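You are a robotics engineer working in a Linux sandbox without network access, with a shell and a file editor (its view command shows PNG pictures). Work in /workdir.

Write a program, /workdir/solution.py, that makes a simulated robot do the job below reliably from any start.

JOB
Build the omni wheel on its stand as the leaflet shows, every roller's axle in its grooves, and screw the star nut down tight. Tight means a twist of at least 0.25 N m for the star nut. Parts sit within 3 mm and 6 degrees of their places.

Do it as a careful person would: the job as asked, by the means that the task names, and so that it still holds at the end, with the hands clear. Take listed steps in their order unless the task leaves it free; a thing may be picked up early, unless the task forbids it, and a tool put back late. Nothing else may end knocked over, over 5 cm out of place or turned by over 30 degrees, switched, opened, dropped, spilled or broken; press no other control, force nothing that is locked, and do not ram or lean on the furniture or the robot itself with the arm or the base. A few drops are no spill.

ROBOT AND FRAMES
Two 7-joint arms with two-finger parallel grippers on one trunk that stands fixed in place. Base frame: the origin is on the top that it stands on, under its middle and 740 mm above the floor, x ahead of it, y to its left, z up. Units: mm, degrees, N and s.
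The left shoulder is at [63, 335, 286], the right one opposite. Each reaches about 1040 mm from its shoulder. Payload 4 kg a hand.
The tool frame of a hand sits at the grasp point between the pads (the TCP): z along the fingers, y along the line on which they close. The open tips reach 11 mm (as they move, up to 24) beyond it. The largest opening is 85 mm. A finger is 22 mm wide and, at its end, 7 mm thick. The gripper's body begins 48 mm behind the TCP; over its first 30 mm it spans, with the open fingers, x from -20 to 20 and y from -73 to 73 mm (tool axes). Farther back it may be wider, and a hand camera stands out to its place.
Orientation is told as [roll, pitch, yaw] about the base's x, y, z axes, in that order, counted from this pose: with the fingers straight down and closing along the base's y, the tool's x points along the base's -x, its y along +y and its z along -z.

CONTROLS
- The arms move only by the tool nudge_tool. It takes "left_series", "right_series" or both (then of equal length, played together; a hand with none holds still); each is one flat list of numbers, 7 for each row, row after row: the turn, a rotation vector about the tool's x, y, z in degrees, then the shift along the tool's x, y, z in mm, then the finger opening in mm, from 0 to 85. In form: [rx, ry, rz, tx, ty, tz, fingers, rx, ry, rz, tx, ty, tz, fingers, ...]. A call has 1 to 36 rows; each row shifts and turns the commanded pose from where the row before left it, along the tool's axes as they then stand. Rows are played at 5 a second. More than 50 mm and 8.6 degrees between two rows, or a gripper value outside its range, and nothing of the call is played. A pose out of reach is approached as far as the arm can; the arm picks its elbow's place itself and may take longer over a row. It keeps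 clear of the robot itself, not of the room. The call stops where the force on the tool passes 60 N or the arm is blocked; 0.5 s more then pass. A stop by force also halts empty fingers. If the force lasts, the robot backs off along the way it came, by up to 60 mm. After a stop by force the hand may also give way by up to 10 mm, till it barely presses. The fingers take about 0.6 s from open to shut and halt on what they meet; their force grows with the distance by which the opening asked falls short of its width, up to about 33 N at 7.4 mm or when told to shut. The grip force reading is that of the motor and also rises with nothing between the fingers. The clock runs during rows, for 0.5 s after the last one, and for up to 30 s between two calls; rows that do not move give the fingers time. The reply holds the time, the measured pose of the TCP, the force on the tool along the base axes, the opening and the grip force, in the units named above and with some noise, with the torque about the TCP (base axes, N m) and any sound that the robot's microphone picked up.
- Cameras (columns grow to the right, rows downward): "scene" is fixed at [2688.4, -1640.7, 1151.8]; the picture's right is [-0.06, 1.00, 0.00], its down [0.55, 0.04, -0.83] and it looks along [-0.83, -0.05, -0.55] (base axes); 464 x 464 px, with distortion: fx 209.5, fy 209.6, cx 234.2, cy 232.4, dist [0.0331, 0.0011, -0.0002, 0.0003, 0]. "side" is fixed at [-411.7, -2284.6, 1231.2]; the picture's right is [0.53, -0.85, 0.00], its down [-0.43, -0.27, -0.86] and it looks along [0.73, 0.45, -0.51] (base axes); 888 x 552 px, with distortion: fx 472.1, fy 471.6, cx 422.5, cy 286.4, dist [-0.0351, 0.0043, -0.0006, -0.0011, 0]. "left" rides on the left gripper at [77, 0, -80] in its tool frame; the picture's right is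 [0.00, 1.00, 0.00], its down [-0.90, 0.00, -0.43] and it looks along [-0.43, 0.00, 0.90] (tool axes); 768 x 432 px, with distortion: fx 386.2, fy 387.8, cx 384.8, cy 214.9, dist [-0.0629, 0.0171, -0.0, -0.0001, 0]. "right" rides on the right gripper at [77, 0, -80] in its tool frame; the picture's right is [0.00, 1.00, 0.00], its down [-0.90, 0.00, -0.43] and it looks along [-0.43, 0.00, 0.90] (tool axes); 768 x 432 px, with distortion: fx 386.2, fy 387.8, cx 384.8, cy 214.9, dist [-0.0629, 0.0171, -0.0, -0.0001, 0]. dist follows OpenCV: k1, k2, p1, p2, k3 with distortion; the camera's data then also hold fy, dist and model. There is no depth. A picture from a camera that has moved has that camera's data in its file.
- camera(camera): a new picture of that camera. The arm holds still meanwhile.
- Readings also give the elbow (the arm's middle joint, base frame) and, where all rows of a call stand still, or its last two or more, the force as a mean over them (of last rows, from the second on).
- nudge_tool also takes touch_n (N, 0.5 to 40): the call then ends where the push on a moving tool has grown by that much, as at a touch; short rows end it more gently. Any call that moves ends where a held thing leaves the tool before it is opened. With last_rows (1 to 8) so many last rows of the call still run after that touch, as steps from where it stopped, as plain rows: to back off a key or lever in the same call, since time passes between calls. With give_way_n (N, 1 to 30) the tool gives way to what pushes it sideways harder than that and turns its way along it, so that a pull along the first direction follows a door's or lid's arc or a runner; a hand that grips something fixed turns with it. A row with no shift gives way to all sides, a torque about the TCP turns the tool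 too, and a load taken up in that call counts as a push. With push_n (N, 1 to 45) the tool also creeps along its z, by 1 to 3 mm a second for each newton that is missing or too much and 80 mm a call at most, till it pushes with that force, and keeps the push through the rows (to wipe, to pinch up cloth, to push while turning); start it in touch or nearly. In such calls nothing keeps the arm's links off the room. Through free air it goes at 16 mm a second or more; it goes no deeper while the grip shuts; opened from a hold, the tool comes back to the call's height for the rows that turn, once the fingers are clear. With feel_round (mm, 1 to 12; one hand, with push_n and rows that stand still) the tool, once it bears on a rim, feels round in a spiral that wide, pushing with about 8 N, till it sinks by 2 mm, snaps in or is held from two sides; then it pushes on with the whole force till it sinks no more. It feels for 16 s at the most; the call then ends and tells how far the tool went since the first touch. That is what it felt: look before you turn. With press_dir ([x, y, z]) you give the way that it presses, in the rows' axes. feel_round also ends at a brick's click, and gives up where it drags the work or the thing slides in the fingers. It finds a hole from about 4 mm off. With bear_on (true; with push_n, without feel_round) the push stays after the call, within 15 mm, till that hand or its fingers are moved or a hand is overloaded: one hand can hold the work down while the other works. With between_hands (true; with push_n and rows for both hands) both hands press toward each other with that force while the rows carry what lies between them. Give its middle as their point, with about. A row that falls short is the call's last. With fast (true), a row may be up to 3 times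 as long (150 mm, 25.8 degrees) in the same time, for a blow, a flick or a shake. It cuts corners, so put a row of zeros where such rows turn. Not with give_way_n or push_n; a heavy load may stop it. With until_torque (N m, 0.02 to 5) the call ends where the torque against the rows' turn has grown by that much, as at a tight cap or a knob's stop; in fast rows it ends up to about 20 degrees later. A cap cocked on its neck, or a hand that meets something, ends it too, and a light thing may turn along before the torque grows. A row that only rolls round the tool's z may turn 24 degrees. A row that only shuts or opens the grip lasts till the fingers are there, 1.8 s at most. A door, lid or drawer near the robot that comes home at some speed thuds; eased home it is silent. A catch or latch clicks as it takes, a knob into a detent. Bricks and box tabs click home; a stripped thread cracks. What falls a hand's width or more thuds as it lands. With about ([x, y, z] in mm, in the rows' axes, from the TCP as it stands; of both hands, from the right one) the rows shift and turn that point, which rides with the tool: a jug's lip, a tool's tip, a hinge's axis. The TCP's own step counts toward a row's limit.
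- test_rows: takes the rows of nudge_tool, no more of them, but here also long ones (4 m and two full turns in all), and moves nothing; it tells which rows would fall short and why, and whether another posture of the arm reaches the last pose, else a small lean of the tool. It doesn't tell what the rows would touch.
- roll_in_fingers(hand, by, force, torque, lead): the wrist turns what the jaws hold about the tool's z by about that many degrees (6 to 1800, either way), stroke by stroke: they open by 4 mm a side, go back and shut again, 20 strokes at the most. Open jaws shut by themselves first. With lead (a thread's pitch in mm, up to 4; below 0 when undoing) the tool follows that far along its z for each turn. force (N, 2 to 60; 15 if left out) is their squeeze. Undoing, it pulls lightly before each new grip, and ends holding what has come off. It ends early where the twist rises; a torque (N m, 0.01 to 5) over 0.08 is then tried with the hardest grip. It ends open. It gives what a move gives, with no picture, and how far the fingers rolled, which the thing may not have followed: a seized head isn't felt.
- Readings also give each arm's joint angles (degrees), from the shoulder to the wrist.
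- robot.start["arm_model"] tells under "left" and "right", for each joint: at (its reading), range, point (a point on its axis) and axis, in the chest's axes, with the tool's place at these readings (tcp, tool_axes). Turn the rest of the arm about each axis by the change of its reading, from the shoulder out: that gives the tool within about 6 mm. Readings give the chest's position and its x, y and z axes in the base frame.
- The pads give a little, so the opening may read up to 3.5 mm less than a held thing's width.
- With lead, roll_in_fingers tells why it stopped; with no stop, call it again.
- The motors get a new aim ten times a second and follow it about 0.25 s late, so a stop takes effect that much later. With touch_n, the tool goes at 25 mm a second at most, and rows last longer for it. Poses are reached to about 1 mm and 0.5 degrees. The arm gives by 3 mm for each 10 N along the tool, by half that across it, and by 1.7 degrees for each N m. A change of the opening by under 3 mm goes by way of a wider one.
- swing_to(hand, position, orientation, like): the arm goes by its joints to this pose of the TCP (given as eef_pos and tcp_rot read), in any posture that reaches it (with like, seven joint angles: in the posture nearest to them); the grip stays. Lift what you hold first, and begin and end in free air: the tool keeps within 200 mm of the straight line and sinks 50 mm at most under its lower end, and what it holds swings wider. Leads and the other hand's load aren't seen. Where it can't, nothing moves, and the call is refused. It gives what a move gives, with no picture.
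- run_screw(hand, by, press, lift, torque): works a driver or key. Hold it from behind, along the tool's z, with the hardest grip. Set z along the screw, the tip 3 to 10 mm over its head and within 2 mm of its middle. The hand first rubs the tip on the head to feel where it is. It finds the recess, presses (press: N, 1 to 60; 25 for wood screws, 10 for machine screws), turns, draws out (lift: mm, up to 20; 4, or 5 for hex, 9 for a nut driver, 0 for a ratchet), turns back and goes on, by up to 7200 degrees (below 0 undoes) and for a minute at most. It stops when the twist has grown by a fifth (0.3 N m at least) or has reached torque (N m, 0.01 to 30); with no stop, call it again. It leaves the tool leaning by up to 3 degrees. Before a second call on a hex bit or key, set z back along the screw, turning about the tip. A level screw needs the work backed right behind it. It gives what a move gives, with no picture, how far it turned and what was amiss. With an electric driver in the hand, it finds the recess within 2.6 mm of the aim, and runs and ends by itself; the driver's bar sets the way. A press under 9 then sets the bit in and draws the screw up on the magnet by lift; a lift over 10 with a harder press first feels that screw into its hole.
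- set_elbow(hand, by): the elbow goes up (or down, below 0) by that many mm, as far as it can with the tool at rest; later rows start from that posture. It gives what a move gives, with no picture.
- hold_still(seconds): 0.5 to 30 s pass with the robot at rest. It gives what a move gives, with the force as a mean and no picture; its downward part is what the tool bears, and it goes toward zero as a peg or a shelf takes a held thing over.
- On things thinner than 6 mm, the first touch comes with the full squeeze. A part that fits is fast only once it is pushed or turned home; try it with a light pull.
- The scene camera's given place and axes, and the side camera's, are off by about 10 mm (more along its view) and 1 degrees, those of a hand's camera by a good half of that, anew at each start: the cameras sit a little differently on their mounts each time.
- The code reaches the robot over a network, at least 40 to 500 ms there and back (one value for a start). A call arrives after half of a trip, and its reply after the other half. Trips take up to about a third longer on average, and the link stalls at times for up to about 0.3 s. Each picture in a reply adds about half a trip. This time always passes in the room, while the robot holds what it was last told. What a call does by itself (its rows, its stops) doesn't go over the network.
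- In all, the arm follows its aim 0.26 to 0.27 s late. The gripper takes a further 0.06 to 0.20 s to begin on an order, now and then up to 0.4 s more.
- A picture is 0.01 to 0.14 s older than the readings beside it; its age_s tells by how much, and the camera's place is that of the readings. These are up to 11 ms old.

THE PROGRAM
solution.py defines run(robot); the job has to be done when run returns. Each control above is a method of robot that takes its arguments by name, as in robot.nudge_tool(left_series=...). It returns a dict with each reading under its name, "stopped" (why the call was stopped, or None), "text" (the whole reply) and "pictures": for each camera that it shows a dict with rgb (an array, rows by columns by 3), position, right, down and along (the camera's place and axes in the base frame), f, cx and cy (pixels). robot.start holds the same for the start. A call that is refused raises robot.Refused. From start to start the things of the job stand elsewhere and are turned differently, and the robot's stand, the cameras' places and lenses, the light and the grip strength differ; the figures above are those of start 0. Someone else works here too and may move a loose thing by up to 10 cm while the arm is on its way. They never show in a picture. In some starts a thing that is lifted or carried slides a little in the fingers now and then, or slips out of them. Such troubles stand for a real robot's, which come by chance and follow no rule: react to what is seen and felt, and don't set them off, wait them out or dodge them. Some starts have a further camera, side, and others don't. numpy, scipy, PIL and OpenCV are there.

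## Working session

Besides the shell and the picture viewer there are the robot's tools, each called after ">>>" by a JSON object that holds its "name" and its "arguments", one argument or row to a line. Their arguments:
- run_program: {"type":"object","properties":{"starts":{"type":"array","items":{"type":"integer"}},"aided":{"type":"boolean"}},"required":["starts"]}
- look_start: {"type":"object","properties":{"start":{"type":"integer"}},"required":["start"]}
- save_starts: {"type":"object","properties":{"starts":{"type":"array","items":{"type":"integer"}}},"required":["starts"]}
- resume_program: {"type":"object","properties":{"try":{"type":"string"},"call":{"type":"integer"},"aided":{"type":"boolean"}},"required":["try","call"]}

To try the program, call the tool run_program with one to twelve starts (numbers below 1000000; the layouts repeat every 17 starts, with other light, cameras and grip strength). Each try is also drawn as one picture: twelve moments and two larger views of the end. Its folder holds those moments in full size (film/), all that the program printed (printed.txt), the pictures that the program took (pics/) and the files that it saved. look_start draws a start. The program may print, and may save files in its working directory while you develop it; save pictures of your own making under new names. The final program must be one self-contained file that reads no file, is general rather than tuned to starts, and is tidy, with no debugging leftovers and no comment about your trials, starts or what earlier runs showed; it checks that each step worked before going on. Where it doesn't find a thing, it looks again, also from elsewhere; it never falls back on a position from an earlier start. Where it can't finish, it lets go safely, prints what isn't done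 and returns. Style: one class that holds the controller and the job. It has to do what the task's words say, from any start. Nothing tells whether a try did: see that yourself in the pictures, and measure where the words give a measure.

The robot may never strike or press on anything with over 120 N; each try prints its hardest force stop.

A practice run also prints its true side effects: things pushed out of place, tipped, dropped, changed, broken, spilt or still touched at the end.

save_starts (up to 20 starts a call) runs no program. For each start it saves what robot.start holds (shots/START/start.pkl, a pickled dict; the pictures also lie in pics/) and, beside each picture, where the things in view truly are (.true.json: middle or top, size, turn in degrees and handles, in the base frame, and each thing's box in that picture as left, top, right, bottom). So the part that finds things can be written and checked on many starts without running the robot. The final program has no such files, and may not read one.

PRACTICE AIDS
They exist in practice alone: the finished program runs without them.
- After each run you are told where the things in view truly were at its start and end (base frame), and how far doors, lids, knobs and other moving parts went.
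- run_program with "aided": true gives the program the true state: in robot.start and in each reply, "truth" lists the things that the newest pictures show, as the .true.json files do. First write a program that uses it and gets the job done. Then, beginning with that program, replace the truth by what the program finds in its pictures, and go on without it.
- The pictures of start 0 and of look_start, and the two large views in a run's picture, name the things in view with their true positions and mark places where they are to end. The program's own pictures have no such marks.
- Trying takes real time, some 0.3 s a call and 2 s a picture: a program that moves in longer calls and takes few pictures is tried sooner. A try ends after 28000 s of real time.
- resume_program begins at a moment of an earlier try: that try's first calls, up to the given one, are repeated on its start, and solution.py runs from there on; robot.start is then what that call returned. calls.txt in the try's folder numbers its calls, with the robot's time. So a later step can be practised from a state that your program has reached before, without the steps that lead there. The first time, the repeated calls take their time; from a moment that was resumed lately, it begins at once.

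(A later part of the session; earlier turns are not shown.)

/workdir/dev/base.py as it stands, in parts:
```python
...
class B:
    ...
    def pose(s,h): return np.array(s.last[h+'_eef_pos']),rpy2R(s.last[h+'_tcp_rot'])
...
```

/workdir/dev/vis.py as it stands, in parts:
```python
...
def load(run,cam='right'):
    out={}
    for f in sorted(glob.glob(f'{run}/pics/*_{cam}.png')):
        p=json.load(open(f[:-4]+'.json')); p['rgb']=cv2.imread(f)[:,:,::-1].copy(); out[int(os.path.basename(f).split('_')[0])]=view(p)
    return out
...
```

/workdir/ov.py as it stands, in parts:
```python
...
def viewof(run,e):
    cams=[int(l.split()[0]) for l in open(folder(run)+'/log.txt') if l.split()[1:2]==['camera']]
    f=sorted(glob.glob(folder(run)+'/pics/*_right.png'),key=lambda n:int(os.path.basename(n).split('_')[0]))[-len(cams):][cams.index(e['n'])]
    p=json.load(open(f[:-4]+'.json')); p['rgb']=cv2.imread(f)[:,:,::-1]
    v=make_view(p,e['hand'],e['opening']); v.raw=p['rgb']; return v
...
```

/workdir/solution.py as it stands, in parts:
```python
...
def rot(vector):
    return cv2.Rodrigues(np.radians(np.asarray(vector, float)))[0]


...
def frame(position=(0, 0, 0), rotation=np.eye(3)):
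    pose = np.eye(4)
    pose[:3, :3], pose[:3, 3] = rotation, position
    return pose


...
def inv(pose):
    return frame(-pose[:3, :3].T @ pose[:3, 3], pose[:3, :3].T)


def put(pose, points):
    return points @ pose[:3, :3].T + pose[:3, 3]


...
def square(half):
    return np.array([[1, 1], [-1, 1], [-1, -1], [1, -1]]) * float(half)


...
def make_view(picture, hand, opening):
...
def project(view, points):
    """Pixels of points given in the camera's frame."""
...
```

View /workdir/view/a.png

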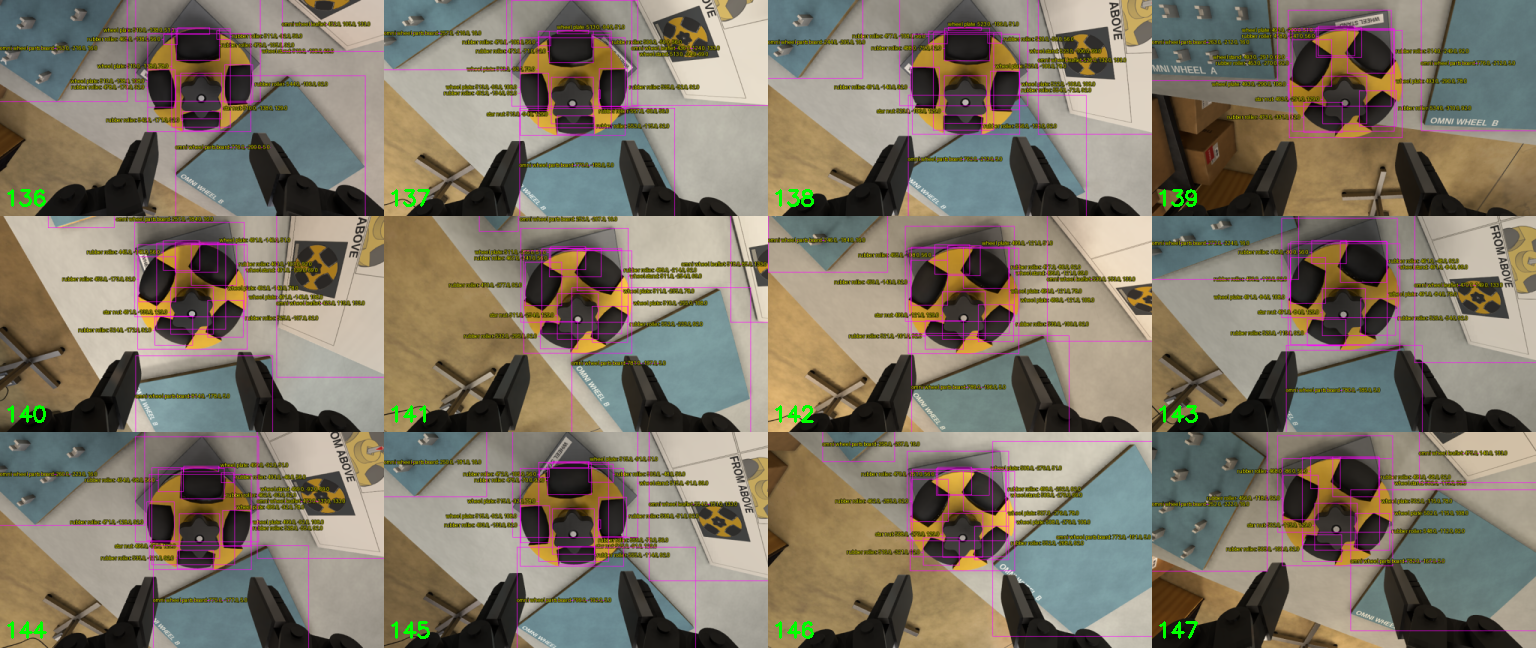

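>>> {"name": "run_program", "arguments": {
  "starts": [148,149,150,151,152,153,154,155,156,157,158,159]
}}

```text
start 148: the program ran to its end; ended at 1010 s after 424 calls; force stops 0; side effects: none; picture: runs/039_start148/film.png
truly, at the start (base frame, mm): wheel stand middle [486.0, -283.0, 69.0], turned -8.0 degrees; rubber roller middle [187.0, -132.0, 29.0], turned 11.0 degrees; rubber roller middle [199.0, -191.0, 29.0], turned 11.0 degrees; rubber roller middle [210.0, -250.0, 29.0], turned 11.0 degrees; rubber roller middle [221.0, -309.0, 29.0], turned 11.0 degrees; rubber roller middle [288.0, -113.0, 29.0], turned 11.0 degrees; rubber roller middle [299.0, -172.0, 29.0], turned 11.0 degrees; rubber roller middle [310.0, -231.0, 29.0], turned 11.0 degrees; rubber roller middle [321.0, -290.0, 29.0], turned 11.0 degrees; wheel plate middle [672.0, -290.0, 19.0], turned -128.0 degrees; wheel plate middle [506.0, -88.0, 18.0], turned 56.0 degrees; wheel plate middle [855.0, -179.0, 22.0], turned 106.0 degrees; star nut middle [867.0, -337.0, 20.0], turned 5.0 degrees; omni wheel leaflet middle [505.0, 156.0, 133.0], turned 5.0 degrees; omni wheel parts board middle [254.0, -210.0, 16.0], turned 11.0 degrees
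truly, at the end (base frame, mm): wheel stand middle [486.0, -283.0, 69.0], turned -8.0 degrees; rubber roller middle [480.0, -328.0, 56.0], turned -8.0 degrees; rubber roller middle [449.0, -311.0, 92.0], turned -52.0 degrees; rubber roller middle [522.0, -255.0, 92.0], turned 127.0 degrees; rubber roller middle [515.0, -319.0, 92.0], turned 37.0 degrees; rubber roller middle [459.0, -246.0, 92.0], turned -143.0 degrees; rubber roller middle [441.0, -277.0, 56.0], turned -98.0 degrees; rubber roller middle [532.0, -289.0, 56.0], turned 82.0 degrees; rubber roller middle [493.0, -238.0, 56.0], turned -8.0 degrees; wheel plate middle [486.0, -283.0, 51.0], turned -98.0 degrees; wheel plate middle [486.0, -283.0, 78.0], turned -8.0 degrees; wheel plate middle [486.0, -283.0, 108.0], turned 82.0 degrees; star nut middle [486.0, -283.0, 129.0], turned -78.0 degrees; omni wheel leaflet middle [505.0, 156.0, 133.0], turned 5.0 degrees; omni wheel parts board middle [254.0, -211.0, 16.0], turned 11.0 degrees; omni wheel parts board middle [793.0, -188.0, 5.0], turned -5.0 degrees
truly, parts that move: brown mailer left lid wing turns from 90 (shut) to 0 (open) degrees: 0 at the start, 0 to 0 on the way, 0 at the end

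start 149: the program ran to its end; ended at 924 s after 408 calls; force stops 0; side effects: none; picture: runs/039_start149/film.png
truly, at the start (base frame, mm): wheel stand middle [506.0, -213.0, 69.0], turned -71.0 degrees; rubber roller middle [202.0, -112.0, 29.0], turned 3.0 degrees; rubber roller middle [205.0, -172.0, 29.0], turned 3.0 degrees; rubber roller middle [209.0, -231.0, 29.0], turned 3.0 degrees; rubber roller middle [212.0, -291.0, 29.0], turned 3.0 degrees; rubber roller middle [304.0, -106.0, 29.0], turned 3.0 degrees; rubber roller middle [307.0, -166.0, 29.0], turned 3.0 degrees; rubber roller middle [311.0, -226.0, 29.0], turned 3.0 degrees; rubber roller middle [314.0, -286.0, 29.0], turned 3.0 degrees; wheel plate middle [738.0, -284.0, 19.0], turned 179.0 degrees; wheel plate middle [691.0, -121.0, 28.0], turned 172.0 degrees; wheel plate middle [890.0, -73.0, 21.0], turned -57.0 degrees; star nut middle [900.0, -282.0, 20.0], turned -66.0 degrees; omni wheel leaflet middle [409.0, 143.0, 133.0], turned 15.0 degrees; omni wheel parts board middle [258.0, -198.0, 16.0], turned 3.0 degrees
truly, at the end (base frame, mm): wheel stand middle [506.0, -214.0, 69.0], turned -71.0 degrees; rubber roller middle [464.0, -194.0, 92.0], turned -116.0 degrees; rubber roller middle [525.0, -171.0, 92.0], turned 154.0 degrees; rubber roller middle [486.0, -255.0, 92.0], turned -26.0 degrees; rubber roller middle [546.0, -234.0, 92.0], turned 64.0 degrees; rubber roller middle [462.0, -229.0, 56.0], turned 109.0 degrees; rubber roller middle [490.0, -171.0, 56.0], turned -161.0 degrees; rubber roller middle [550.0, -198.0, 56.0], turned 109.0 degrees; rubber roller middle [521.0, -257.0, 56.0], turned 20.0 degrees; wheel plate middle [506.0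, -214.0, 51.0], turned -161.0 degrees; wheel plate middle [505.0, -214.0, 78.0], turned -161.0 degrees; wheel plate middle [506.0, -213.0, 108.0], turned -161.0 degrees; star nut middle [506.0, -214.0, 129.0], turned -147.0 degrees; omni wheel leaflet middle [409.0, 143.0, 133.0], turned 15.0 degrees; omni wheel parts board middle [257.0, -198.0, 16.0], turned 3.0 degrees; omni wheel parts board middle [773.0, -219.0, 5.0], turned -3.0 degrees
truly, parts that move: brown mailer left lid wing turns from 90 (shut) to 0 (open) degrees: 0 at the start, 0 to 0 on the way, 0 at the end; brown mailer left front ear turns from 90 (shut) to 0 (open) degrees: -0 at the start, -0 to -0 on the way, -0 at the end

start 150: the program ran to its end; ended at 1157 s after 484 calls; force stops 0; side effects: none; picture: runs/039_start150/film.png
truly, at the start (base frame, mm): wheel stand middle [501.0, -209.0, 69.0], turned 120.0 degrees; rubber roller middle [208.0, -123.0, 29.0], turned -1.0 degrees; rubber roller middle [207.0, -183.0, 29.0], turned -1.0 degrees; rubber roller middle [207.0, -243.0, 29.0], turned -1.0 degrees; rubber roller middle [206.0, -303.0, 29.0], turned -1.0 degrees; rubber roller middle [310.0, -124.0, 29.0], turned -1.0 degrees; rubber roller middle [309.0, -184.0, 29.0], turned -1.0 degrees; rubber roller middle [309.0, -244.0, 29.0], turned -1.0 degrees; rubber roller middle [308.0, -304.0, 29.0], turned -1.0 degrees; wheel plate middle [716.0, -263.0, 19.0], turned -97.0 degrees; wheel plate middle [689.0, -113.0, 28.0], turned -3.0 degrees; wheel plate middle [864.0, -47.0, 22.0], turned -71.0 degrees; star nut middle [906.0, -188.0, 20.0], turned -147.0 degrees; omni wheel leaflet middle [457.0, 118.0, 133.0], turned 10.0 degrees;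 omni wheel parts board middle [768.0, -185.0, 5.0], turned 3.0 degrees
truly, at the end (base frame, mm): wheel stand middle [501.0, -209.0, 69.0], turned 120.0 degrees; rubber roller middle [458.0, -197.0, 92.0], turned -105.0 degrees; rubber roller middle [513.0, -165.0, 92.0], turned 165.0 degrees; rubber roller middle [490.0, -253.0, 92.0], turned -15.0 degrees; rubber roller middle [546.0, -221.0, 92.0], turned 75.0 degrees; rubber roller middle [524.0, -248.0, 56.0], turned 30.0 degrees; rubber roller middle [541.0, -185.0, 56.0], turned 120.0 degrees; rubber roller middle [479.0, -168.0, 56.0], turned -150.0 degrees; rubber roller middle [461.0, -232.0, 56.0], turned -60.0 degrees; wheel plate middle [502.0, -208.0, 51.0], turned -60.0 degrees; wheel plate middle [501.0, -209.0, 78.0], turned 30.0 degrees; wheel plate middle [502.0, -209.0, 108.0], turned -60.0 degrees; star nut middle [501.0, -209.0, 129.0], turned -131.0 degrees; omni wheel leaflet middle [457.0, 118.0, 133.0], turned 10.0 degrees; omni wheel parts board middle [256.0, -213.0, 16.0], turned 0.0 degrees; omni wheel parts board middle [768.0, -185.0, 5.0], turned 3.0 degrees
truly, parts that move: brown mailer left inner wall turns from 90 (shut) to 0 (open) degrees: 0 at the start, 0 to 0 on the way, 0 at the end; brown mailer left lid wing turns from 90 (shut) to 0 (open) degrees: 0 at the start, 0 to 0 on the way, 0 at the end; brown mailer left front ear turns from 90 (shut) to 0 (open) degrees: -0 at the start, -0 to -0 on the way, -0 at the end
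Recovering: the yellow plate slipped.

start 151: the program ran to its end; ended at 916 s after 392 calls; force stops 0; side effects: none; picture: runs/039_start151/film.png
truly, at the start (base frame, mm): wheel stand middle [510.0, -138.0, 69.0], turned 0.0 degrees; rubber roller middle [237.0, -105.0, 29.0], turned -15.0 degrees; rubber roller middle [221.0, -163.0, 29.0], turned -15.0 degrees; rubber roller middle [206.0, -221.0, 29.0], turned -15.0 degrees; rubber roller middle [190.0, -278.0, 29.0], turned -15.0 degrees; rubber roller middle [336.0, -132.0, 29.0], turned -15.0 degrees; rubber roller middle [320.0, -190.0, 29.0], turned -15.0 degrees; rubber roller middle [304.0, -248.0, 29.0], turned -15.0 degrees; rubber roller middle [288.0, -305.0, 29.0], turned -15.0 degrees; wheel plate middle [691.0, -301.0, 19.0], turned 73.0 degrees; wheel plate middle [694.0, -122.0, 28.0], turned -7.0 degrees; wheel plate middle [883.0, -136.0, 22.0], turned 38.0 degrees; star nut middle [532.0, -264.0, 10.0], turned -167.0 degrees; omni wheel leaflet middle [495.0, 97.0, 133.0], turned -4.0 degrees; omni wheel parts board middle [768.0, -198.0, 5.0], turned -1.0 degrees; omni wheel parts board middle [263.0, -204.0, 16.0], turned -15.0 degrees
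truly, at the end (base frame, mm): wheel stand middle [510.0, -138.0, 69.0], turned 0.0 degrees; rubber roller middle [478.0, -105.0, 92.0], turned -136.0 degrees; rubber roller middle [543.0, -106.0, 92.0], turned 135.0 degrees; rubber roller middle [477.0, -170.0, 92.0], turned -45.0 degrees; rubber roller middle [542.0, -170.0, 92.0], turned 45.0 degrees; rubber roller middle [464.0, -138.0, 56.0], turned 90.0 degrees; rubber roller middle [511.0, -93.0, 56.0], turned 180.0 degrees; rubber roller middle [556.0, -139.0, 56.0], turned 90.0 degrees; rubber roller middle [511.0, -185.0, 56.0], turned 0.0 degrees; wheel plate middle [510.0, -138.0, 51.0], turned 90.0 degrees; wheel plate middle [510.0, -138.0, 78.0], turned 0.0 degrees; wheel plate middle [510.0, -138.0, 108.0], turned 90.0 degrees; star nut middle [510.0, -138.0, 129.0], turned 134.0 degrees; omni wheel leaflet middle [495.0, 97.0, 133.0], turned -4.0 degrees; omni wheel parts board middle [262.0, -204.0, 16.0], turned -16.0 degrees; omni wheel parts board middle [768.0, -198.0, 5.0], turned -1.0 degrees
truly, parts that move: brown mailer left lid wing turns from 90 (shut) to 0 (open) degrees: 0 at the start, 0 to 0 on the way, 0 at the end; brown mailer left front ear turns from 90 (shut) to 0 (open) degrees: -0 at the start, -0 to -0 on the way, -0 at the end

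start 152: the program ran to its end; ended at 1021 s after 437 calls; force stops 0; side effects: none; picture: runs/039_start152/film.png
truly, at the start (base frame, mm): wheel stand middle [517.0, -185.0, 69.0], turned 162.0 degrees; rubber roller middle [201.0, -143.0, 29.0], turned 15.0 degrees; rubber roller middle [216.0, -201.0, 29.0], turned 15.0 degrees; rubber roller middle [231.0, -259.0, 29.0], turned 15.0 degrees; rubber roller middle [246.0, -317.0, 29.0], turned 15.0 degrees; rubber roller middle [299.0, -117.0, 29.0], turned 15.0 degrees; rubber roller middle [315.0, -175.0, 29.0], turned 15.0 degrees; rubber roller middle [330.0, -233.0, 29.0], turned 15.0 degrees; rubber roller middle [345.0, -291.0, 29.0], turned 15.0 degrees; wheel plate middle [721.0, -334.0, 19.0], turned -96.0 degrees; wheel plate middle [710.0, -127.0, 28.0], turned -10.0 degrees; wheel plate middle [894.0, -140.0, 22.0], turned -89.0 degrees; star nut middle [837.0, -377.0, 10.0], turned 120.0 degrees; omni wheel leaflet middle [535.0, 121.0, 133.0], turned -3.0 degrees; omni wheel parts board middle [780.0, -207.0, 5.0], turned -4.0 degrees; omni wheel parts board middle [272.0, -216.0, 16.0], turned 15.0 degrees
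truly, at the end (base frame, mm): wheel stand middle [517.0, -185.0, 69.0], turned 162.0 degrees; rubber roller middle [494.0, -144.0, 92.0], turned -151.0 degrees; rubber roller middle [477.0, -208.0, 92.0], turned -61.0 degrees; rubber roller middle [539.0, -225.0, 92.0], turned 29.0 degrees; rubber roller middle [557.0, -163.0, 92.0], turned -61.0 degrees; rubber roller middle [561.0, -199.0, 56.0], turned 73.0 degrees; rubber roller middle [530.0, -142.0, 56.0], turned 163.0 degrees; rubber roller middle [474.0, -172.0, 56.0], turned -107.0 degrees; rubber roller middle [504.0, -229.0, 56.0], turned 163.0 degrees; wheel plate middle [517.0, -185.0, 51.0], turned -107.0 degrees; wheel plate middle [517.0, -185.0, 78.0], turned -16.0 degrees; wheel plate middle [517.0, -185.0, 108.0], turned -16.0 degrees; star nut middle [517.0, -185.0, 129.0], turned 149.0 degrees; omni wheel parts board middle [275.0, -216.0, 16.0], turned 14.0 degrees; omni wheel leaflet middle [535.0, 121.0, 133.0], turned -3.0 degrees; omni wheel parts board middle [780.0, -206.0, 5.0], turned -4.0 degrees
truly, parts that move: brown mailer left inner wall turns from 90 (shut) to 0 (open) degrees: 0 at the start, 0 to 0 on the way, 0 at the end; brown mailer left outer wall turns from 90 (shut) to 0 (open) degrees: -0 at the start, -0 to -0 on the way, -0 at the end
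Recovering: the roller slipped.

start 153: the program ran to its end; ended at 956 s after 396 calls; force stops 0; side effects: none; picture: runs/039_start153/film.png
truly, at the start (base frame, mm): wheel stand middle [510.0, -138.0, 69.0], turned 0.0 degrees; rubber roller middle [204.0, -125.0, 29.0], turned -1.0 degrees; rubber roller middle [202.0, -185.0, 29.0], turned -1.0 degrees; rubber roller middle [201.0, -245.0, 29.0], turned -1.0 degrees; rubber roller middle [199.0, -305.0, 29.0], turned -1.0 degrees; rubber roller middle [306.0, -128.0, 29.0], turned -1.0 degrees; rubber roller middle [304.0, -188.0, 29.0], turned -1.0 degrees; rubber roller middle [303.0, -248.0, 29.0], turned -1.0 degrees; rubber roller middle [301.0, -308.0, 29.0], turned -1.0 degrees; wheel plate middle [667.0, -272.0, 19.0], turned -21.0 degrees; wheel plate middle [703.0, -122.0, 28.0], turned -8.0 degrees; wheel plate middle [888.0, -227.0, 22.0], turned -23.0 degrees; star nut middle [516.0, -298.0, 10.0], turned 107.0 degrees; omni wheel leaflet middle [452.0, 105.0, 133.0], turned 9.0 degrees; omni wheel parts board middle [776.0, -200.0, 5.0], turned -2.0 degrees; omni wheel parts board middle [253.0, -216.0, 16.0], turned -1.0 degrees
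truly, at the end (base frame, mm): wheel stand middle [510.0, -138.0, 69.0], turned 0.0 degrees; rubber roller middle [557.0, -138.0, 56.0], turned 90.0 degrees; rubber roller middle [478.0, -105.0, 92.0], turned -135.0 degrees; rubber roller middle [543.0, -169.0, 92.0], turned 46.0 degrees; rubber roller middle [542.0, -104.0, 92.0], turned 135.0 degrees; rubber roller middle [510.0, -184.0, 56.0], turned 0.0 degrees; rubber roller middle [510.0, -92.0, 56.0], turned -180.0 degrees; rubber roller middle [464.0, -139.0, 56.0], turned -90.0 degrees; rubber roller middle [478.0, -170.0, 92.0], turned -44.0 degrees; wheel plate middle [510.0, -138.0, 51.0], turned 0.0 degrees; wheel plate middle [510.0, -138.0, 78.0], turned 0.0 degrees; wheel plate middle [510.0, -138.0, 108.0], turned -90.0 degrees; star nut middle [510.0, -138.0, 129.0], turned 108.0 degrees; omni wheel leaflet middle [452.0, 105.0, 133.0], turned 9.0 degrees; omni wheel parts board middle [252.0, -216.0, 16.0], turned -1.0 degrees; omni wheel parts board middle [776.0, -200.0, 5.0], turned -2.0 degrees

start 154: the program ran to its end; ended at 970 s after 418 calls; force stops 0; side effects: none; picture: runs/039_start154/film.png
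truly, at the start (base frame, mm): wheel stand middle [513.0, -94.0, 69.0], turned -164.0 degrees; rubber roller middle [210.0, -123.0, 29.0], turned -4.0 degrees; rubber roller middle [206.0, -183.0, 29.0], turned -4.0 degrees; rubber roller middle [202.0, -243.0, 29.0], turned -4.0 degrees; rubber roller middle [199.0, -303.0, 29.0], turned -4.0 degrees; rubber roller middle [312.0, -129.0, 29.0], turned -4.0 degrees; rubber roller middle [308.0, -189.0, 29.0], turned -4.0 degrees; rubber roller middle [304.0, -249.0, 29.0], turned -4.0 degrees; rubber roller middle [301.0, -309.0, 29.0], turned -4.0 degrees; wheel plate middle [492.0, -312.0, 9.0], turned 25.0 degrees; wheel plate middle [679.0, -307.0, 28.0], turned -39.0 degrees; wheel plate middle [891.0, -242.0, 22.0], turned -115.0 degrees; star nut middle [702.0, -29.0, 14.0], turned -91.0 degrees; omni wheel leaflet middle [436.0, 124.0, 133.0], turned 5.0 degrees; omni wheel parts board middle [255.0, -215.0, 16.0], turned -4.0 degrees
truly, at the end (base frame, mm): wheel stand middle [513.0, -94.0, 69.0], turned -164.0 degrees; rubber roller middle [526.0, -137.0, 56.0], turned 16.0 degrees; rubber roller middle [535.0, -54.0, 92.0], turned 151.0 degrees; rubber roller middle [491.0, -134.0, 92.0], turned -29.0 degrees; rubber roller middle [553.0, -116.0, 92.0], turned 61.0 degrees; rubber roller middle [469.0, -107.0, 56.0], turned -74.0 degrees; rubber roller middle [557.0, -81.0, 56.0], turned 107.0 degrees; rubber roller middle [499.0, -50.0, 56.0], turned -164.0 degrees; rubber roller middle [472.0, -73.0, 92.0], turned -119.0 degrees; wheel plate middle [513.0, -94.0, 51.0], turned 16.0 degrees; wheel plate middle [512.0, -94.0, 78.0], turned 16.0 degrees; wheel plate middle [512.0, -94.0, 108.0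], turned -74.0 degrees; star nut middle [513.0, -94.0, 129.0], turned -85.0 degrees; omni wheel leaflet middle [436.0, 124.0, 133.0], turned 5.0 degrees; omni wheel parts board middle [770.0, -188.0, 5.0], turned 0.0 degrees; omni wheel parts board middle [253.0, -215.0, 16.0], turned -4.0 degrees

start 155: the program ran to its end; ended at 965 s after 430 calls; force stops 0; side effects: none; picture: runs/039_start155/film.png
truly, at the start (base frame, mm): wheel stand middle [522.0, -105.0, 69.0], turned 3.0 degrees; rubber roller middle [193.0, -118.0, 29.0], turned 2.0 degrees; rubber roller middle [195.0, -178.0, 29.0], turned 2.0 degrees; rubber roller middle [198.0, -238.0, 29.0], turned 2.0 degrees; rubber roller middle [200.0, -298.0, 29.0], turned 2.0 degrees; rubber roller middle [295.0, -114.0, 29.0], turned 2.0 degrees; rubber roller middle [297.0, -174.0, 29.0], turned 2.0 degrees; rubber roller middle [299.0, -234.0, 29.0], turned 2.0 degrees; rubber roller middle [302.0, -294.0, 29.0], turned 2.0 degrees; wheel plate middle [490.0, -274.0, 9.0], turned -146.0 degrees; wheel plate middle [689.0, -136.0, 28.0], turned -8.0 degrees; wheel plate middle [865.0, -330.0, 22.0], turned -85.0 degrees; star nut middle [643.0, -324.0, 20.0], turned 48.0 degrees; omni wheel leaflet middle [526.0, 132.0, 133.0], turned -14.0 degrees; omni wheel parts board middle [761.0, -213.0, 5.0], turned -2.0 degrees
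truly, at the end (base frame, mm): wheel stand middle [522.0, -106.0, 69.0], turned 3.0 degrees; rubber roller middle [554.0, -71.0, 92.0], turned 138.0 degrees; rubber roller middle [488.0, -75.0, 92.0], turned -132.0 degrees; rubber roller middle [492.0, -140.0, 92.0], turned -42.0 degrees; rubber roller middle [557.0, -137.0, 92.0], turned 48.0 degrees; rubber roller middle [477.0, -109.0, 56.0], turned -87.0 degrees; rubber roller middle [568.0, -104.0, 56.0], turned 94.0 degrees; rubber roller middle [520.0, -59.0, 56.0], turned -177.0 degrees; rubber roller middle [525.0, -152.0, 56.0], turned 3.0 degrees; wheel plate middle [522.0, -106.0, 51.0], turned -177.0 degrees; wheel plate middle [523.0, -106.0, 78.0], turned 3.0 degrees; wheel plate middle [522.0, -106.0, 108.0], turned -87.0 degrees; star nut middle [522.0, -106.0, 129.0], turned 17.0 degrees; omni wheel leaflet middle [526.0, 132.0, 133.0], turned -14.0 degrees; omni wheel parts board middle [761.0, -213.0, 5.0], turned -2.0 degrees; omni wheel parts board middle [248.0, -205.0, 16.0], turned 3.0 degrees
truly, parts that move: brown mailer left inner wall turns from 90 (shut) to 0 (open) degrees: 0 at the start, 0 to 0 on the way, 0 at the end
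Recovering: the roller slipped.

start 156: the program ran to its end; ended at 1102 s after 509 calls; force stops 0; side effects: none; picture: runs/039_start156/film.png
truly, at the start (base frame, mm): wheel stand middle [493.0, -291.0, 69.0], turned -161.0 degrees; rubber roller middle [203.0, -127.0, 29.0], turned 5.0 degrees; rubber roller middle [208.0, -187.0, 29.0], turned 5.0 degrees; rubber roller middle [213.0, -246.0, 29.0], turned 5.0 degrees; rubber roller middle [218.0, -306.0, 29.0], turned 5.0 degrees; rubber roller middle [304.0, -118.0, 29.0], turned 5.0 degrees; rubber roller middle [310.0, -178.0, 29.0], turned 5.0 degrees; rubber roller middle [315.0, -237.0, 29.0], turned 5.0 degrees; rubber roller middle [320.0, -297.0, 29.0], turned 5.0 degrees; wheel plate middle [681.0, -292.0, 19.0], turned -169.0 degrees; wheel plate middle [648.0, -116.0, 28.0], turned 174.0 degrees; wheel plate middle [820.0, -101.0, 22.0], turned 102.0 degrees; star nut middle [900.0, -251.0, 20.0], turned 125.0 degrees; omni wheel leaflet middle [462.0, 89.0, 133.0], turned 4.0 degrees; omni wheel parts board middle [776.0, -212.0, 5.0], turned 6.0 degrees; omni wheel parts board middle [261.0, -211.0, 16.0], turned 5.0 degrees
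truly, at the end (base frame, mm): wheel stand middle [508.0, -238.0, 69.0], turned -161.0 degrees; rubber roller middle [529.0, -198.0, 92.0], turned 154.0 degrees; rubber roller middle [467.0, -218.0, 92.0], turned -116.0 degrees; rubber roller middle [489.0, -279.0, 92.0], turned -26.0 degrees; rubber roller middle [549.0, -259.0, 92.0], turned 64.0 degrees; rubber roller middle [465.0, -253.0, 56.0], turned -71.0 degrees; rubber roller middle [552.0, -224.0, 56.0], turned 109.0 degrees; rubber roller middle [494.0, -194.0, 56.0], turned -161.0 degrees; rubber roller middle [523.0, -282.0, 56.0], turned 19.0 degrees; wheel plate middle [508.0, -238.0, 51.0], turned 109.0 degrees; wheel plate middle [509.0, -239.0, 78.0], turned -161.0 degrees; wheel plate middle [509.0, -239.0, 108.0], turned 109.0 degrees; star nut middle [508.0, -238.0, 129.0], turned 38.0 degrees; omni wheel parts board middle [258.0, -212.0, 16.0], turned 5.0 degrees; omni wheel leaflet middle [462.0, 89.0, 133.0], turned 4.0 degrees; omni wheel parts board middle [776.0, -212.0, 5.0], turned 6.0 degrees
Recovering: the orange plate slipped.
Recovering: the orange plate does not sit right in the fingers.

start 157: the program ran to its end; ended at 896 s after 403 calls; force stops 0; side effects: none; picture: runs/039_start157/film.png
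truly, at the start (base frame, mm): wheel stand middle [491.0, -139.0, 69.0], turned 0.0 degrees; rubber roller middle [208.0, -93.0, 29.0], turned -1.0 degrees; rubber roller middle [207.0, -153.0, 29.0], turned -1.0 degrees; rubber roller middle [205.0, -213.0, 29.0], turned -1.0 degrees; rubber roller middle [204.0, -273.0, 29.0], turned -1.0 degrees; rubber roller middle [310.0, -96.0, 29.0], turned -1.0 degrees; rubber roller middle [309.0, -156.0, 29.0], turned -1.0 degrees; rubber roller middle [307.0, -216.0, 29.0], turned -1.0 degrees; rubber roller middle [306.0, -276.0, 29.0], turned -1.0 degrees; wheel plate middle [677.0, -313.0, 19.0], turned 101.0 degrees; wheel plate middle [739.0, -121.0, 28.0], turned -56.0 degrees; wheel plate middle [954.0, -123.0, 22.0], turned -165.0 degrees; star nut middle [973.0, -275.0, 12.0], turned 125.0 degrees; omni wheel leaflet middle [420.0, 120.0, 133.0], turned -10.0 degrees; omni wheel parts board middle [257.0, -184.0, 16.0], turned -1.0 degrees
truly, at the end (base frame, mm): wheel stand middle [491.0, -139.0, 69.0], turned 0.0 degrees; rubber roller middle [458.0, -106.0, 92.0], turned -134.0 degrees; rubber roller middle [459.0, -172.0, 92.0], turned -44.0 degrees; rubber roller middle [524.0, -171.0, 92.0], turned 46.0 degrees; rubber roller middle [523.0, -106.0, 92.0], turned 136.0 degrees; rubber roller middle [492.0, -185.0, 56.0], turned -179.0 degrees; rubber roller middle [446.0, -141.0, 56.0], turned -89.0 degrees; rubber roller middle [491.0, -94.0, 56.0], turned -179.0 degrees; rubber roller middle [538.0, -138.0, 56.0], turned 91.0 degrees; wheel plate middle [491.0, -139.0, 51.0], turned 91.0 degrees; wheel plate middle [491.0, -139.0, 78.0], turned 1.0 degrees; wheel plate middle [492.0, -139.0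, 108.0], turned -180.0 degrees; star nut middle [491.0, -139.0, 129.0], turned 168.0 degrees; omni wheel leaflet middle [420.0, 120.0, 133.0], turned -10.0 degrees; omni wheel parts board middle [257.0, -184.0, 16.0], turned -1.0 degrees; omni wheel parts board middle [815.0, -177.0, 5.0], turned -1.0 degrees
truly, parts that move: brown mailer left lid wing turns from 90 (shut) to 0 (open) degrees: 0 at the start, 0 to 0 on the way, 0 at the end

start 158: the program ran to its end; ended at 869 s after 390 calls; force stops 0; side effects: none; picture: runs/039_start158/film.png
truly, at the start (base frame, mm): wheel stand middle [511.0, -254.0, 69.0], turned 163.0 degrees; rubber roller middle [188.0, -127.0, 29.0], turned 9.0 degrees; rubber roller middle [198.0, -186.0, 29.0], turned 9.0 degrees; rubber roller middle [207.0, -245.0, 29.0], turned 9.0 degrees; rubber roller middle [217.0, -304.0, 29.0], turned 9.0 degrees; rubber roller middle [289.0, -110.0, 29.0], turned 9.0 degrees; rubber roller middle [298.0, -169.0, 29.0], turned 9.0 degrees; rubber roller middle [308.0, -229.0, 29.0], turned 9.0 degrees; rubber roller middle [318.0, -288.0, 29.0], turned 9.0 degrees; wheel plate middle [689.0, -333.0, 19.0], turned 91.0 degrees; wheel plate middle [705.0, -124.0, 28.0], turned -5.0 degrees; wheel plate middle [883.0, -155.0, 22.0], turned 82.0 degrees; star nut middle [816.0, -20.0, 10.0], turned 50.0 degrees; omni wheel leaflet middle [518.0, 85.0, 133.0], turned 2.0 degrees
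truly, at the end (base frame, mm): wheel stand middle [511.0, -254.0, 69.0], turned 163.0 degrees; rubber roller middle [498.0, -298.0, 56.0], turned -16.0 degrees; rubber roller middle [470.0, -277.0, 92.0], turned -62.0 degrees; rubber roller middle [532.0, -294.0, 92.0], turned 28.0 degrees; rubber roller middle [551.0, -232.0, 92.0], turned 118.0 degrees; rubber roller middle [489.0, -214.0, 92.0], turned -151.0 degrees; rubber roller middle [524.0, -211.0, 56.0], turned 164.0 degrees; rubber roller middle [466.0, -241.0, 56.0], turned -106.0 degrees; rubber roller middle [555.0, -267.0, 56.0], turned 74.0 degrees; wheel plate middle [511.0, -254.0, 51.0], turned 74.0 degrees; wheel plate middle [511.0, -254.0, 78.0], turned -17.0 degrees; wheel plate middle [511.0, -255.0, 108.0], turned -17.0 degrees; star nut middle [511.0, -254.0, 129.0], turned 31.0 degrees; omni wheel parts board middle [252.0, -207.0, 16.0], turned 9.0 degrees; omni wheel leaflet middle [518.0, 85.0, 133.0], turned 2.0 degrees; omni wheel parts board middle [781.0, -197.0, 5.0], turned 1.0 degrees
truly, parts that move: brown mailer left inner wall turns from 90 (shut) to 0 (open) degrees: 0 at the start, 0 to 0 on the way, 0 at the end

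start 159: the program ran to its end; ended at 934 s after 418 calls; force stops 0; side effects: none; picture: runs/039_start159/film.png
truly, at the start (base frame, mm): wheel stand middle [498.0, -121.0, 69.0], turned 164.0 degrees; rubber roller middle [185.0, -101.0, 29.0], turned 7.0 degrees; rubber roller middle [192.0, -161.0, 29.0], turned 7.0 degrees; rubber roller middle [199.0, -220.0, 29.0], turned 7.0 degrees; rubber roller middle [206.0, -280.0, 29.0], turned 7.0 degrees; rubber roller middle [286.0, -89.0, 29.0], turned 7.0 degrees; rubber roller middle [293.0, -149.0, 29.0], turned 7.0 degrees; rubber roller middle [300.0, -208.0, 29.0], turned 7.0 degrees; rubber roller middle [307.0, -268.0, 29.0], turned 7.0 degrees; wheel plate middle [749.0, -325.0, 19.0], turned -114.0 degrees; wheel plate middle [719.0, -117.0, 28.0], turned -10.0 degrees; wheel plate middle [882.0, -62.0, 22.0], turned 78.0 degrees; star nut middle [539.0, -251.0, 10.0], turned 176.0 degrees; omni wheel leaflet middle [530.0, 153.0, 133.0], turned 18.0 degrees; omni wheel parts board middle [789.0, -197.0, 5.0], turned -4.0 degrees
truly, at the end (base frame, mm): wheel stand middle [498.0, -121.0, 69.0], turned 164.0 degrees; rubber roller middle [458.0, -142.0, 92.0], turned -62.0 degrees; rubber roller middle [476.0, -80.0, 92.0], turned -153.0 degrees; rubber roller middle [519.0, -162.0, 92.0], turned 28.0 degrees; rubber roller middle [539.0, -99.0, 92.0], turned 118.0 degrees; rubber roller middle [542.0, -134.0, 56.0], turned -108.0 degrees; rubber roller middle [511.0, -77.0, 56.0], turned 163.0 degrees; rubber roller middle [455.0, -107.0, 56.0], turned -107.0 degrees; rubber roller middle [484.0, -165.0, 56.0], turned -18.0 degrees; wheel plate middle [498.0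, -121.0, 51.0], turned -107.0 degrees; wheel plate middle [498.0, -121.0, 78.0], turned -17.0 degrees; wheel plate middle [498.0, -121.0, 108.0], turned 163.0 degrees; star nut middle [498.0, -121.0, 129.0], turned 149.0 degrees; omni wheel leaflet middle [530.0, 153.0, 133.0], turned 18.0 degrees; omni wheel parts board middle [242.0, -184.0, 16.0], turned 6.0 degrees; omni wheel parts board middle [789.0, -197.0, 5.0], turned -4.0 degrees
truly, parts that move: brown mailer left lid wing turns from 90 (shut) to 0 (open) degrees: 0 at the start, 0 to 0 on the way, 0 at the end
```

```bash
cd /workdir && cmp solution.py dev/solution_final_038.py && echo unchanged; python3 - <<'E'
import cv2,glob,os,json,numpy as np,sys
sys.path.insert(0,'src'); from a_vision import *
d='runs/039_start156'
cams=[(int(l.split()[0]),l.split()[1]) for l in open(d+'/calls.txt') if 'camera' in l]
fs=sorted(glob.glob(d+'/pics/*_right.png'),key=lambda n:int(os.path.basename(n).split('_')[0]))[-len(cams):]
ims=[]
for (n,t),f in list(zip(cams,fs))[8:32]:
    p=json.load(open(f[:-4]+'.json')); im=cv2.imread(f); p['rgb']=im; v=make_view(p,None,85)
    for pos,col in (((493,-291),(0,0,255)),((508,-238),(0,255,0))):
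        pts=put(frame([*pos,14],rot([0,0,-161])),np.c_[square(70),np.zeros(4)])
        q=put(inv(v.pose),pts)
        if (q[:,2]>30).all(): cv2.polylines(im,[project(v,q).astype(np.int32)],True,col,3)
    im=cv2.resize(im,None,fx=1/3,fy=1/3,interpolation=cv2.INTER_AREA); cv2.putText(im,f'{n} {t}s',(3,13),0,.45,(0,255,255),1); ims.append(im)
cv2.imwrite('view/a.png',np.vstack([np.hstack(ims[i:i+6]) for i in range(0,24,6)]))
E
```

```text
unchanged
```

View /workdir/view/a.png

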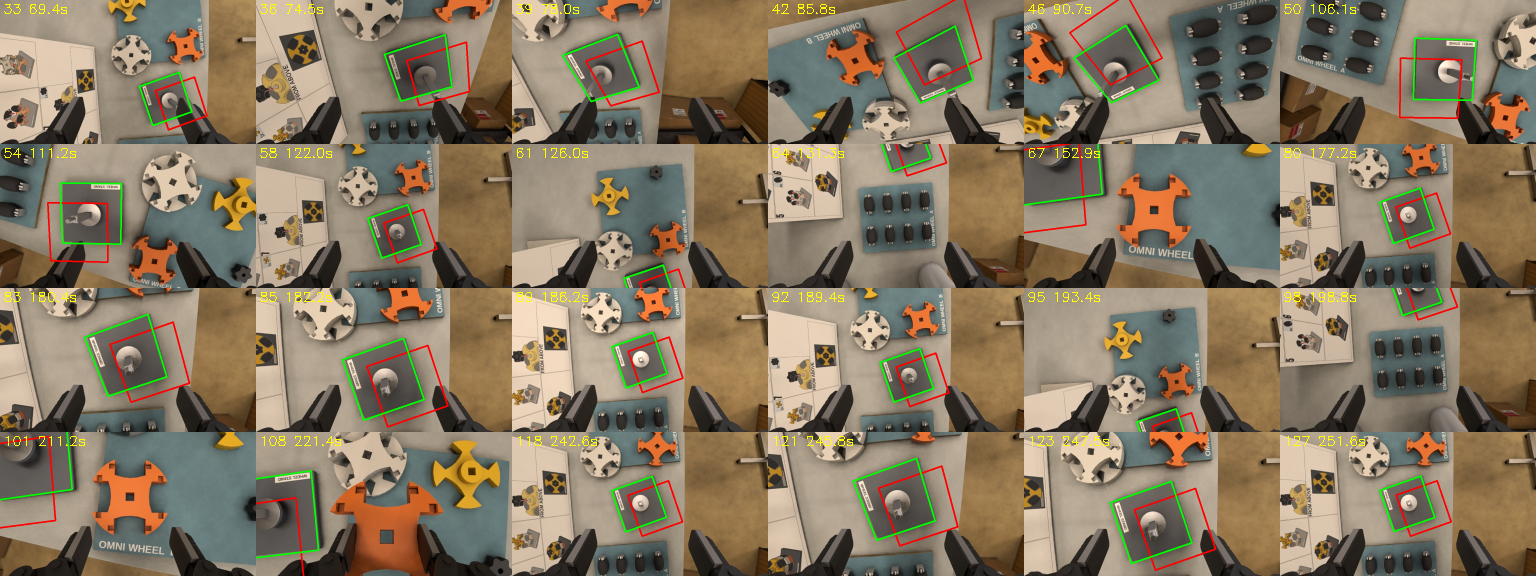

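```bash
cd /workdir && cmp solution.py dev/solution_final_038.py && echo unchanged; python3 - <<'E'
import cv2,glob,os,json,numpy as np,sys
sys.path.insert(0,'src'); from a_vision import *
np.set_printoptions(precision=0,suppress=True)
d='runs/039_start156'
cams=[(int(l.split()[0]),l.split()[1]) for l in open(d+'/calls.txt') if 'camera' in l]
fs=sorted(glob.glob(d+'/pics/*_right.png'),key=lambda n:int(os.path.basename(n).split('_')[0]))[-len(cams):]
coh=frame([77,0,-80],np.array([[0,1,0],[-.902,0,-.431],[-.431,0,.902]]).T)
ims=[]
for (n,t),f in list(zip(cams,fs))[:9]:
    p=json.load(open(f[:-4]+'.json')); im=cv2.imread(f); p['rgb']=im; v=make_view(p,None,85)
    print(n,t,'TCP',(v.pose@inv(coh))[:3,3])
    for pos,col in (((493,-291),(0,0,255)),((508,-238),(0,255,0))):
        q=put(inv(v.pose),put(frame([*pos,14],rot([0,0,-161])),np.c_[square(70),np.zeros(4)]))
        if (q[:,2]>30).all(): cv2.polylines(im,[project(v,q).astype(np.int32)],True,col,2)
    im=cv2.resize(im,None,fx=.55,fy=.55,interpolation=cv2.INTER_AREA); cv2.putText(im,f'{n} {t}s',(3,15),0,.55,(0,255,255),2); ims.append(im)
cv2.imwrite('view/a.png',np.vstack([np.hstack(ims[i:i+3]) for i in range(0,9,3)]))
E
grep -H . runs/03[89]_*/printed.txt
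```

```text
unchanged
5 11.8 TCP [ 528. -201.  335.]
8 16.8 TCP [ 550. -203.  222.]
11 20.5 TCP [ 549. -383.  222.]
14 28.3 TCP [ 559. -352.  206.]
18 33.3 TCP [ 395. -324.  204.]
22 48.7 TCP [ 421. -343.  211.]
26 53.8 TCP [ 578. -287.  212.]
30 64.5 TCP [ 729. -202.  335.]
33 69.4 TCP [ 568. -112.  335.]
runs/038_start136/printed.txt:Recovering: the white plate does not sit right in the fingers.
runs/038_start139/printed.txt:Recovering: the roller slipped.
runs/038_start147/printed.txt:Recovering: the white plate does not sit right in the fingers.
runs/039_start150/printed.txt:Recovering: the yellow plate slipped.
runs/039_start152/printed.txt:Recovering: the roller slipped.
runs/039_start155/printed.txt:Recovering: the roller slipped.
runs/039_start156/printed.txt:Recovering: the orange plate slipped.
runs/039_start156/printed.txt:Recovering: the orange plate does not sit right in the fingers.
```

View /workdir/view/a.png

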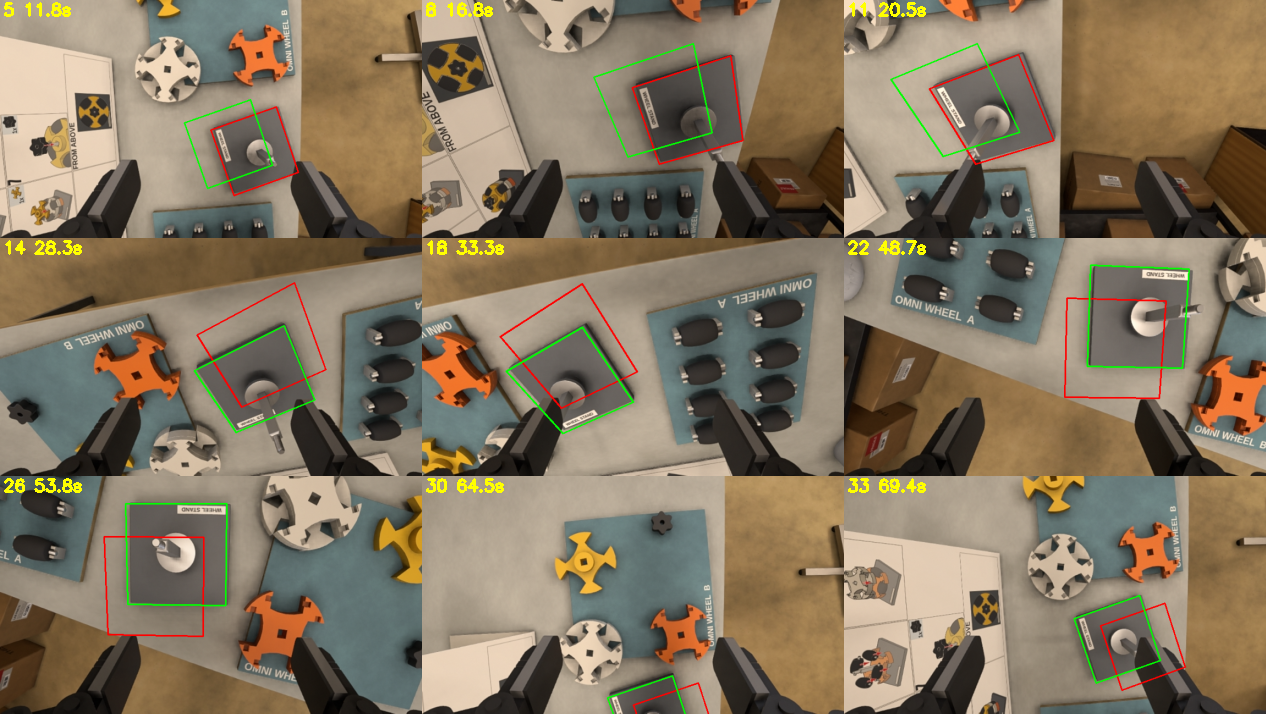

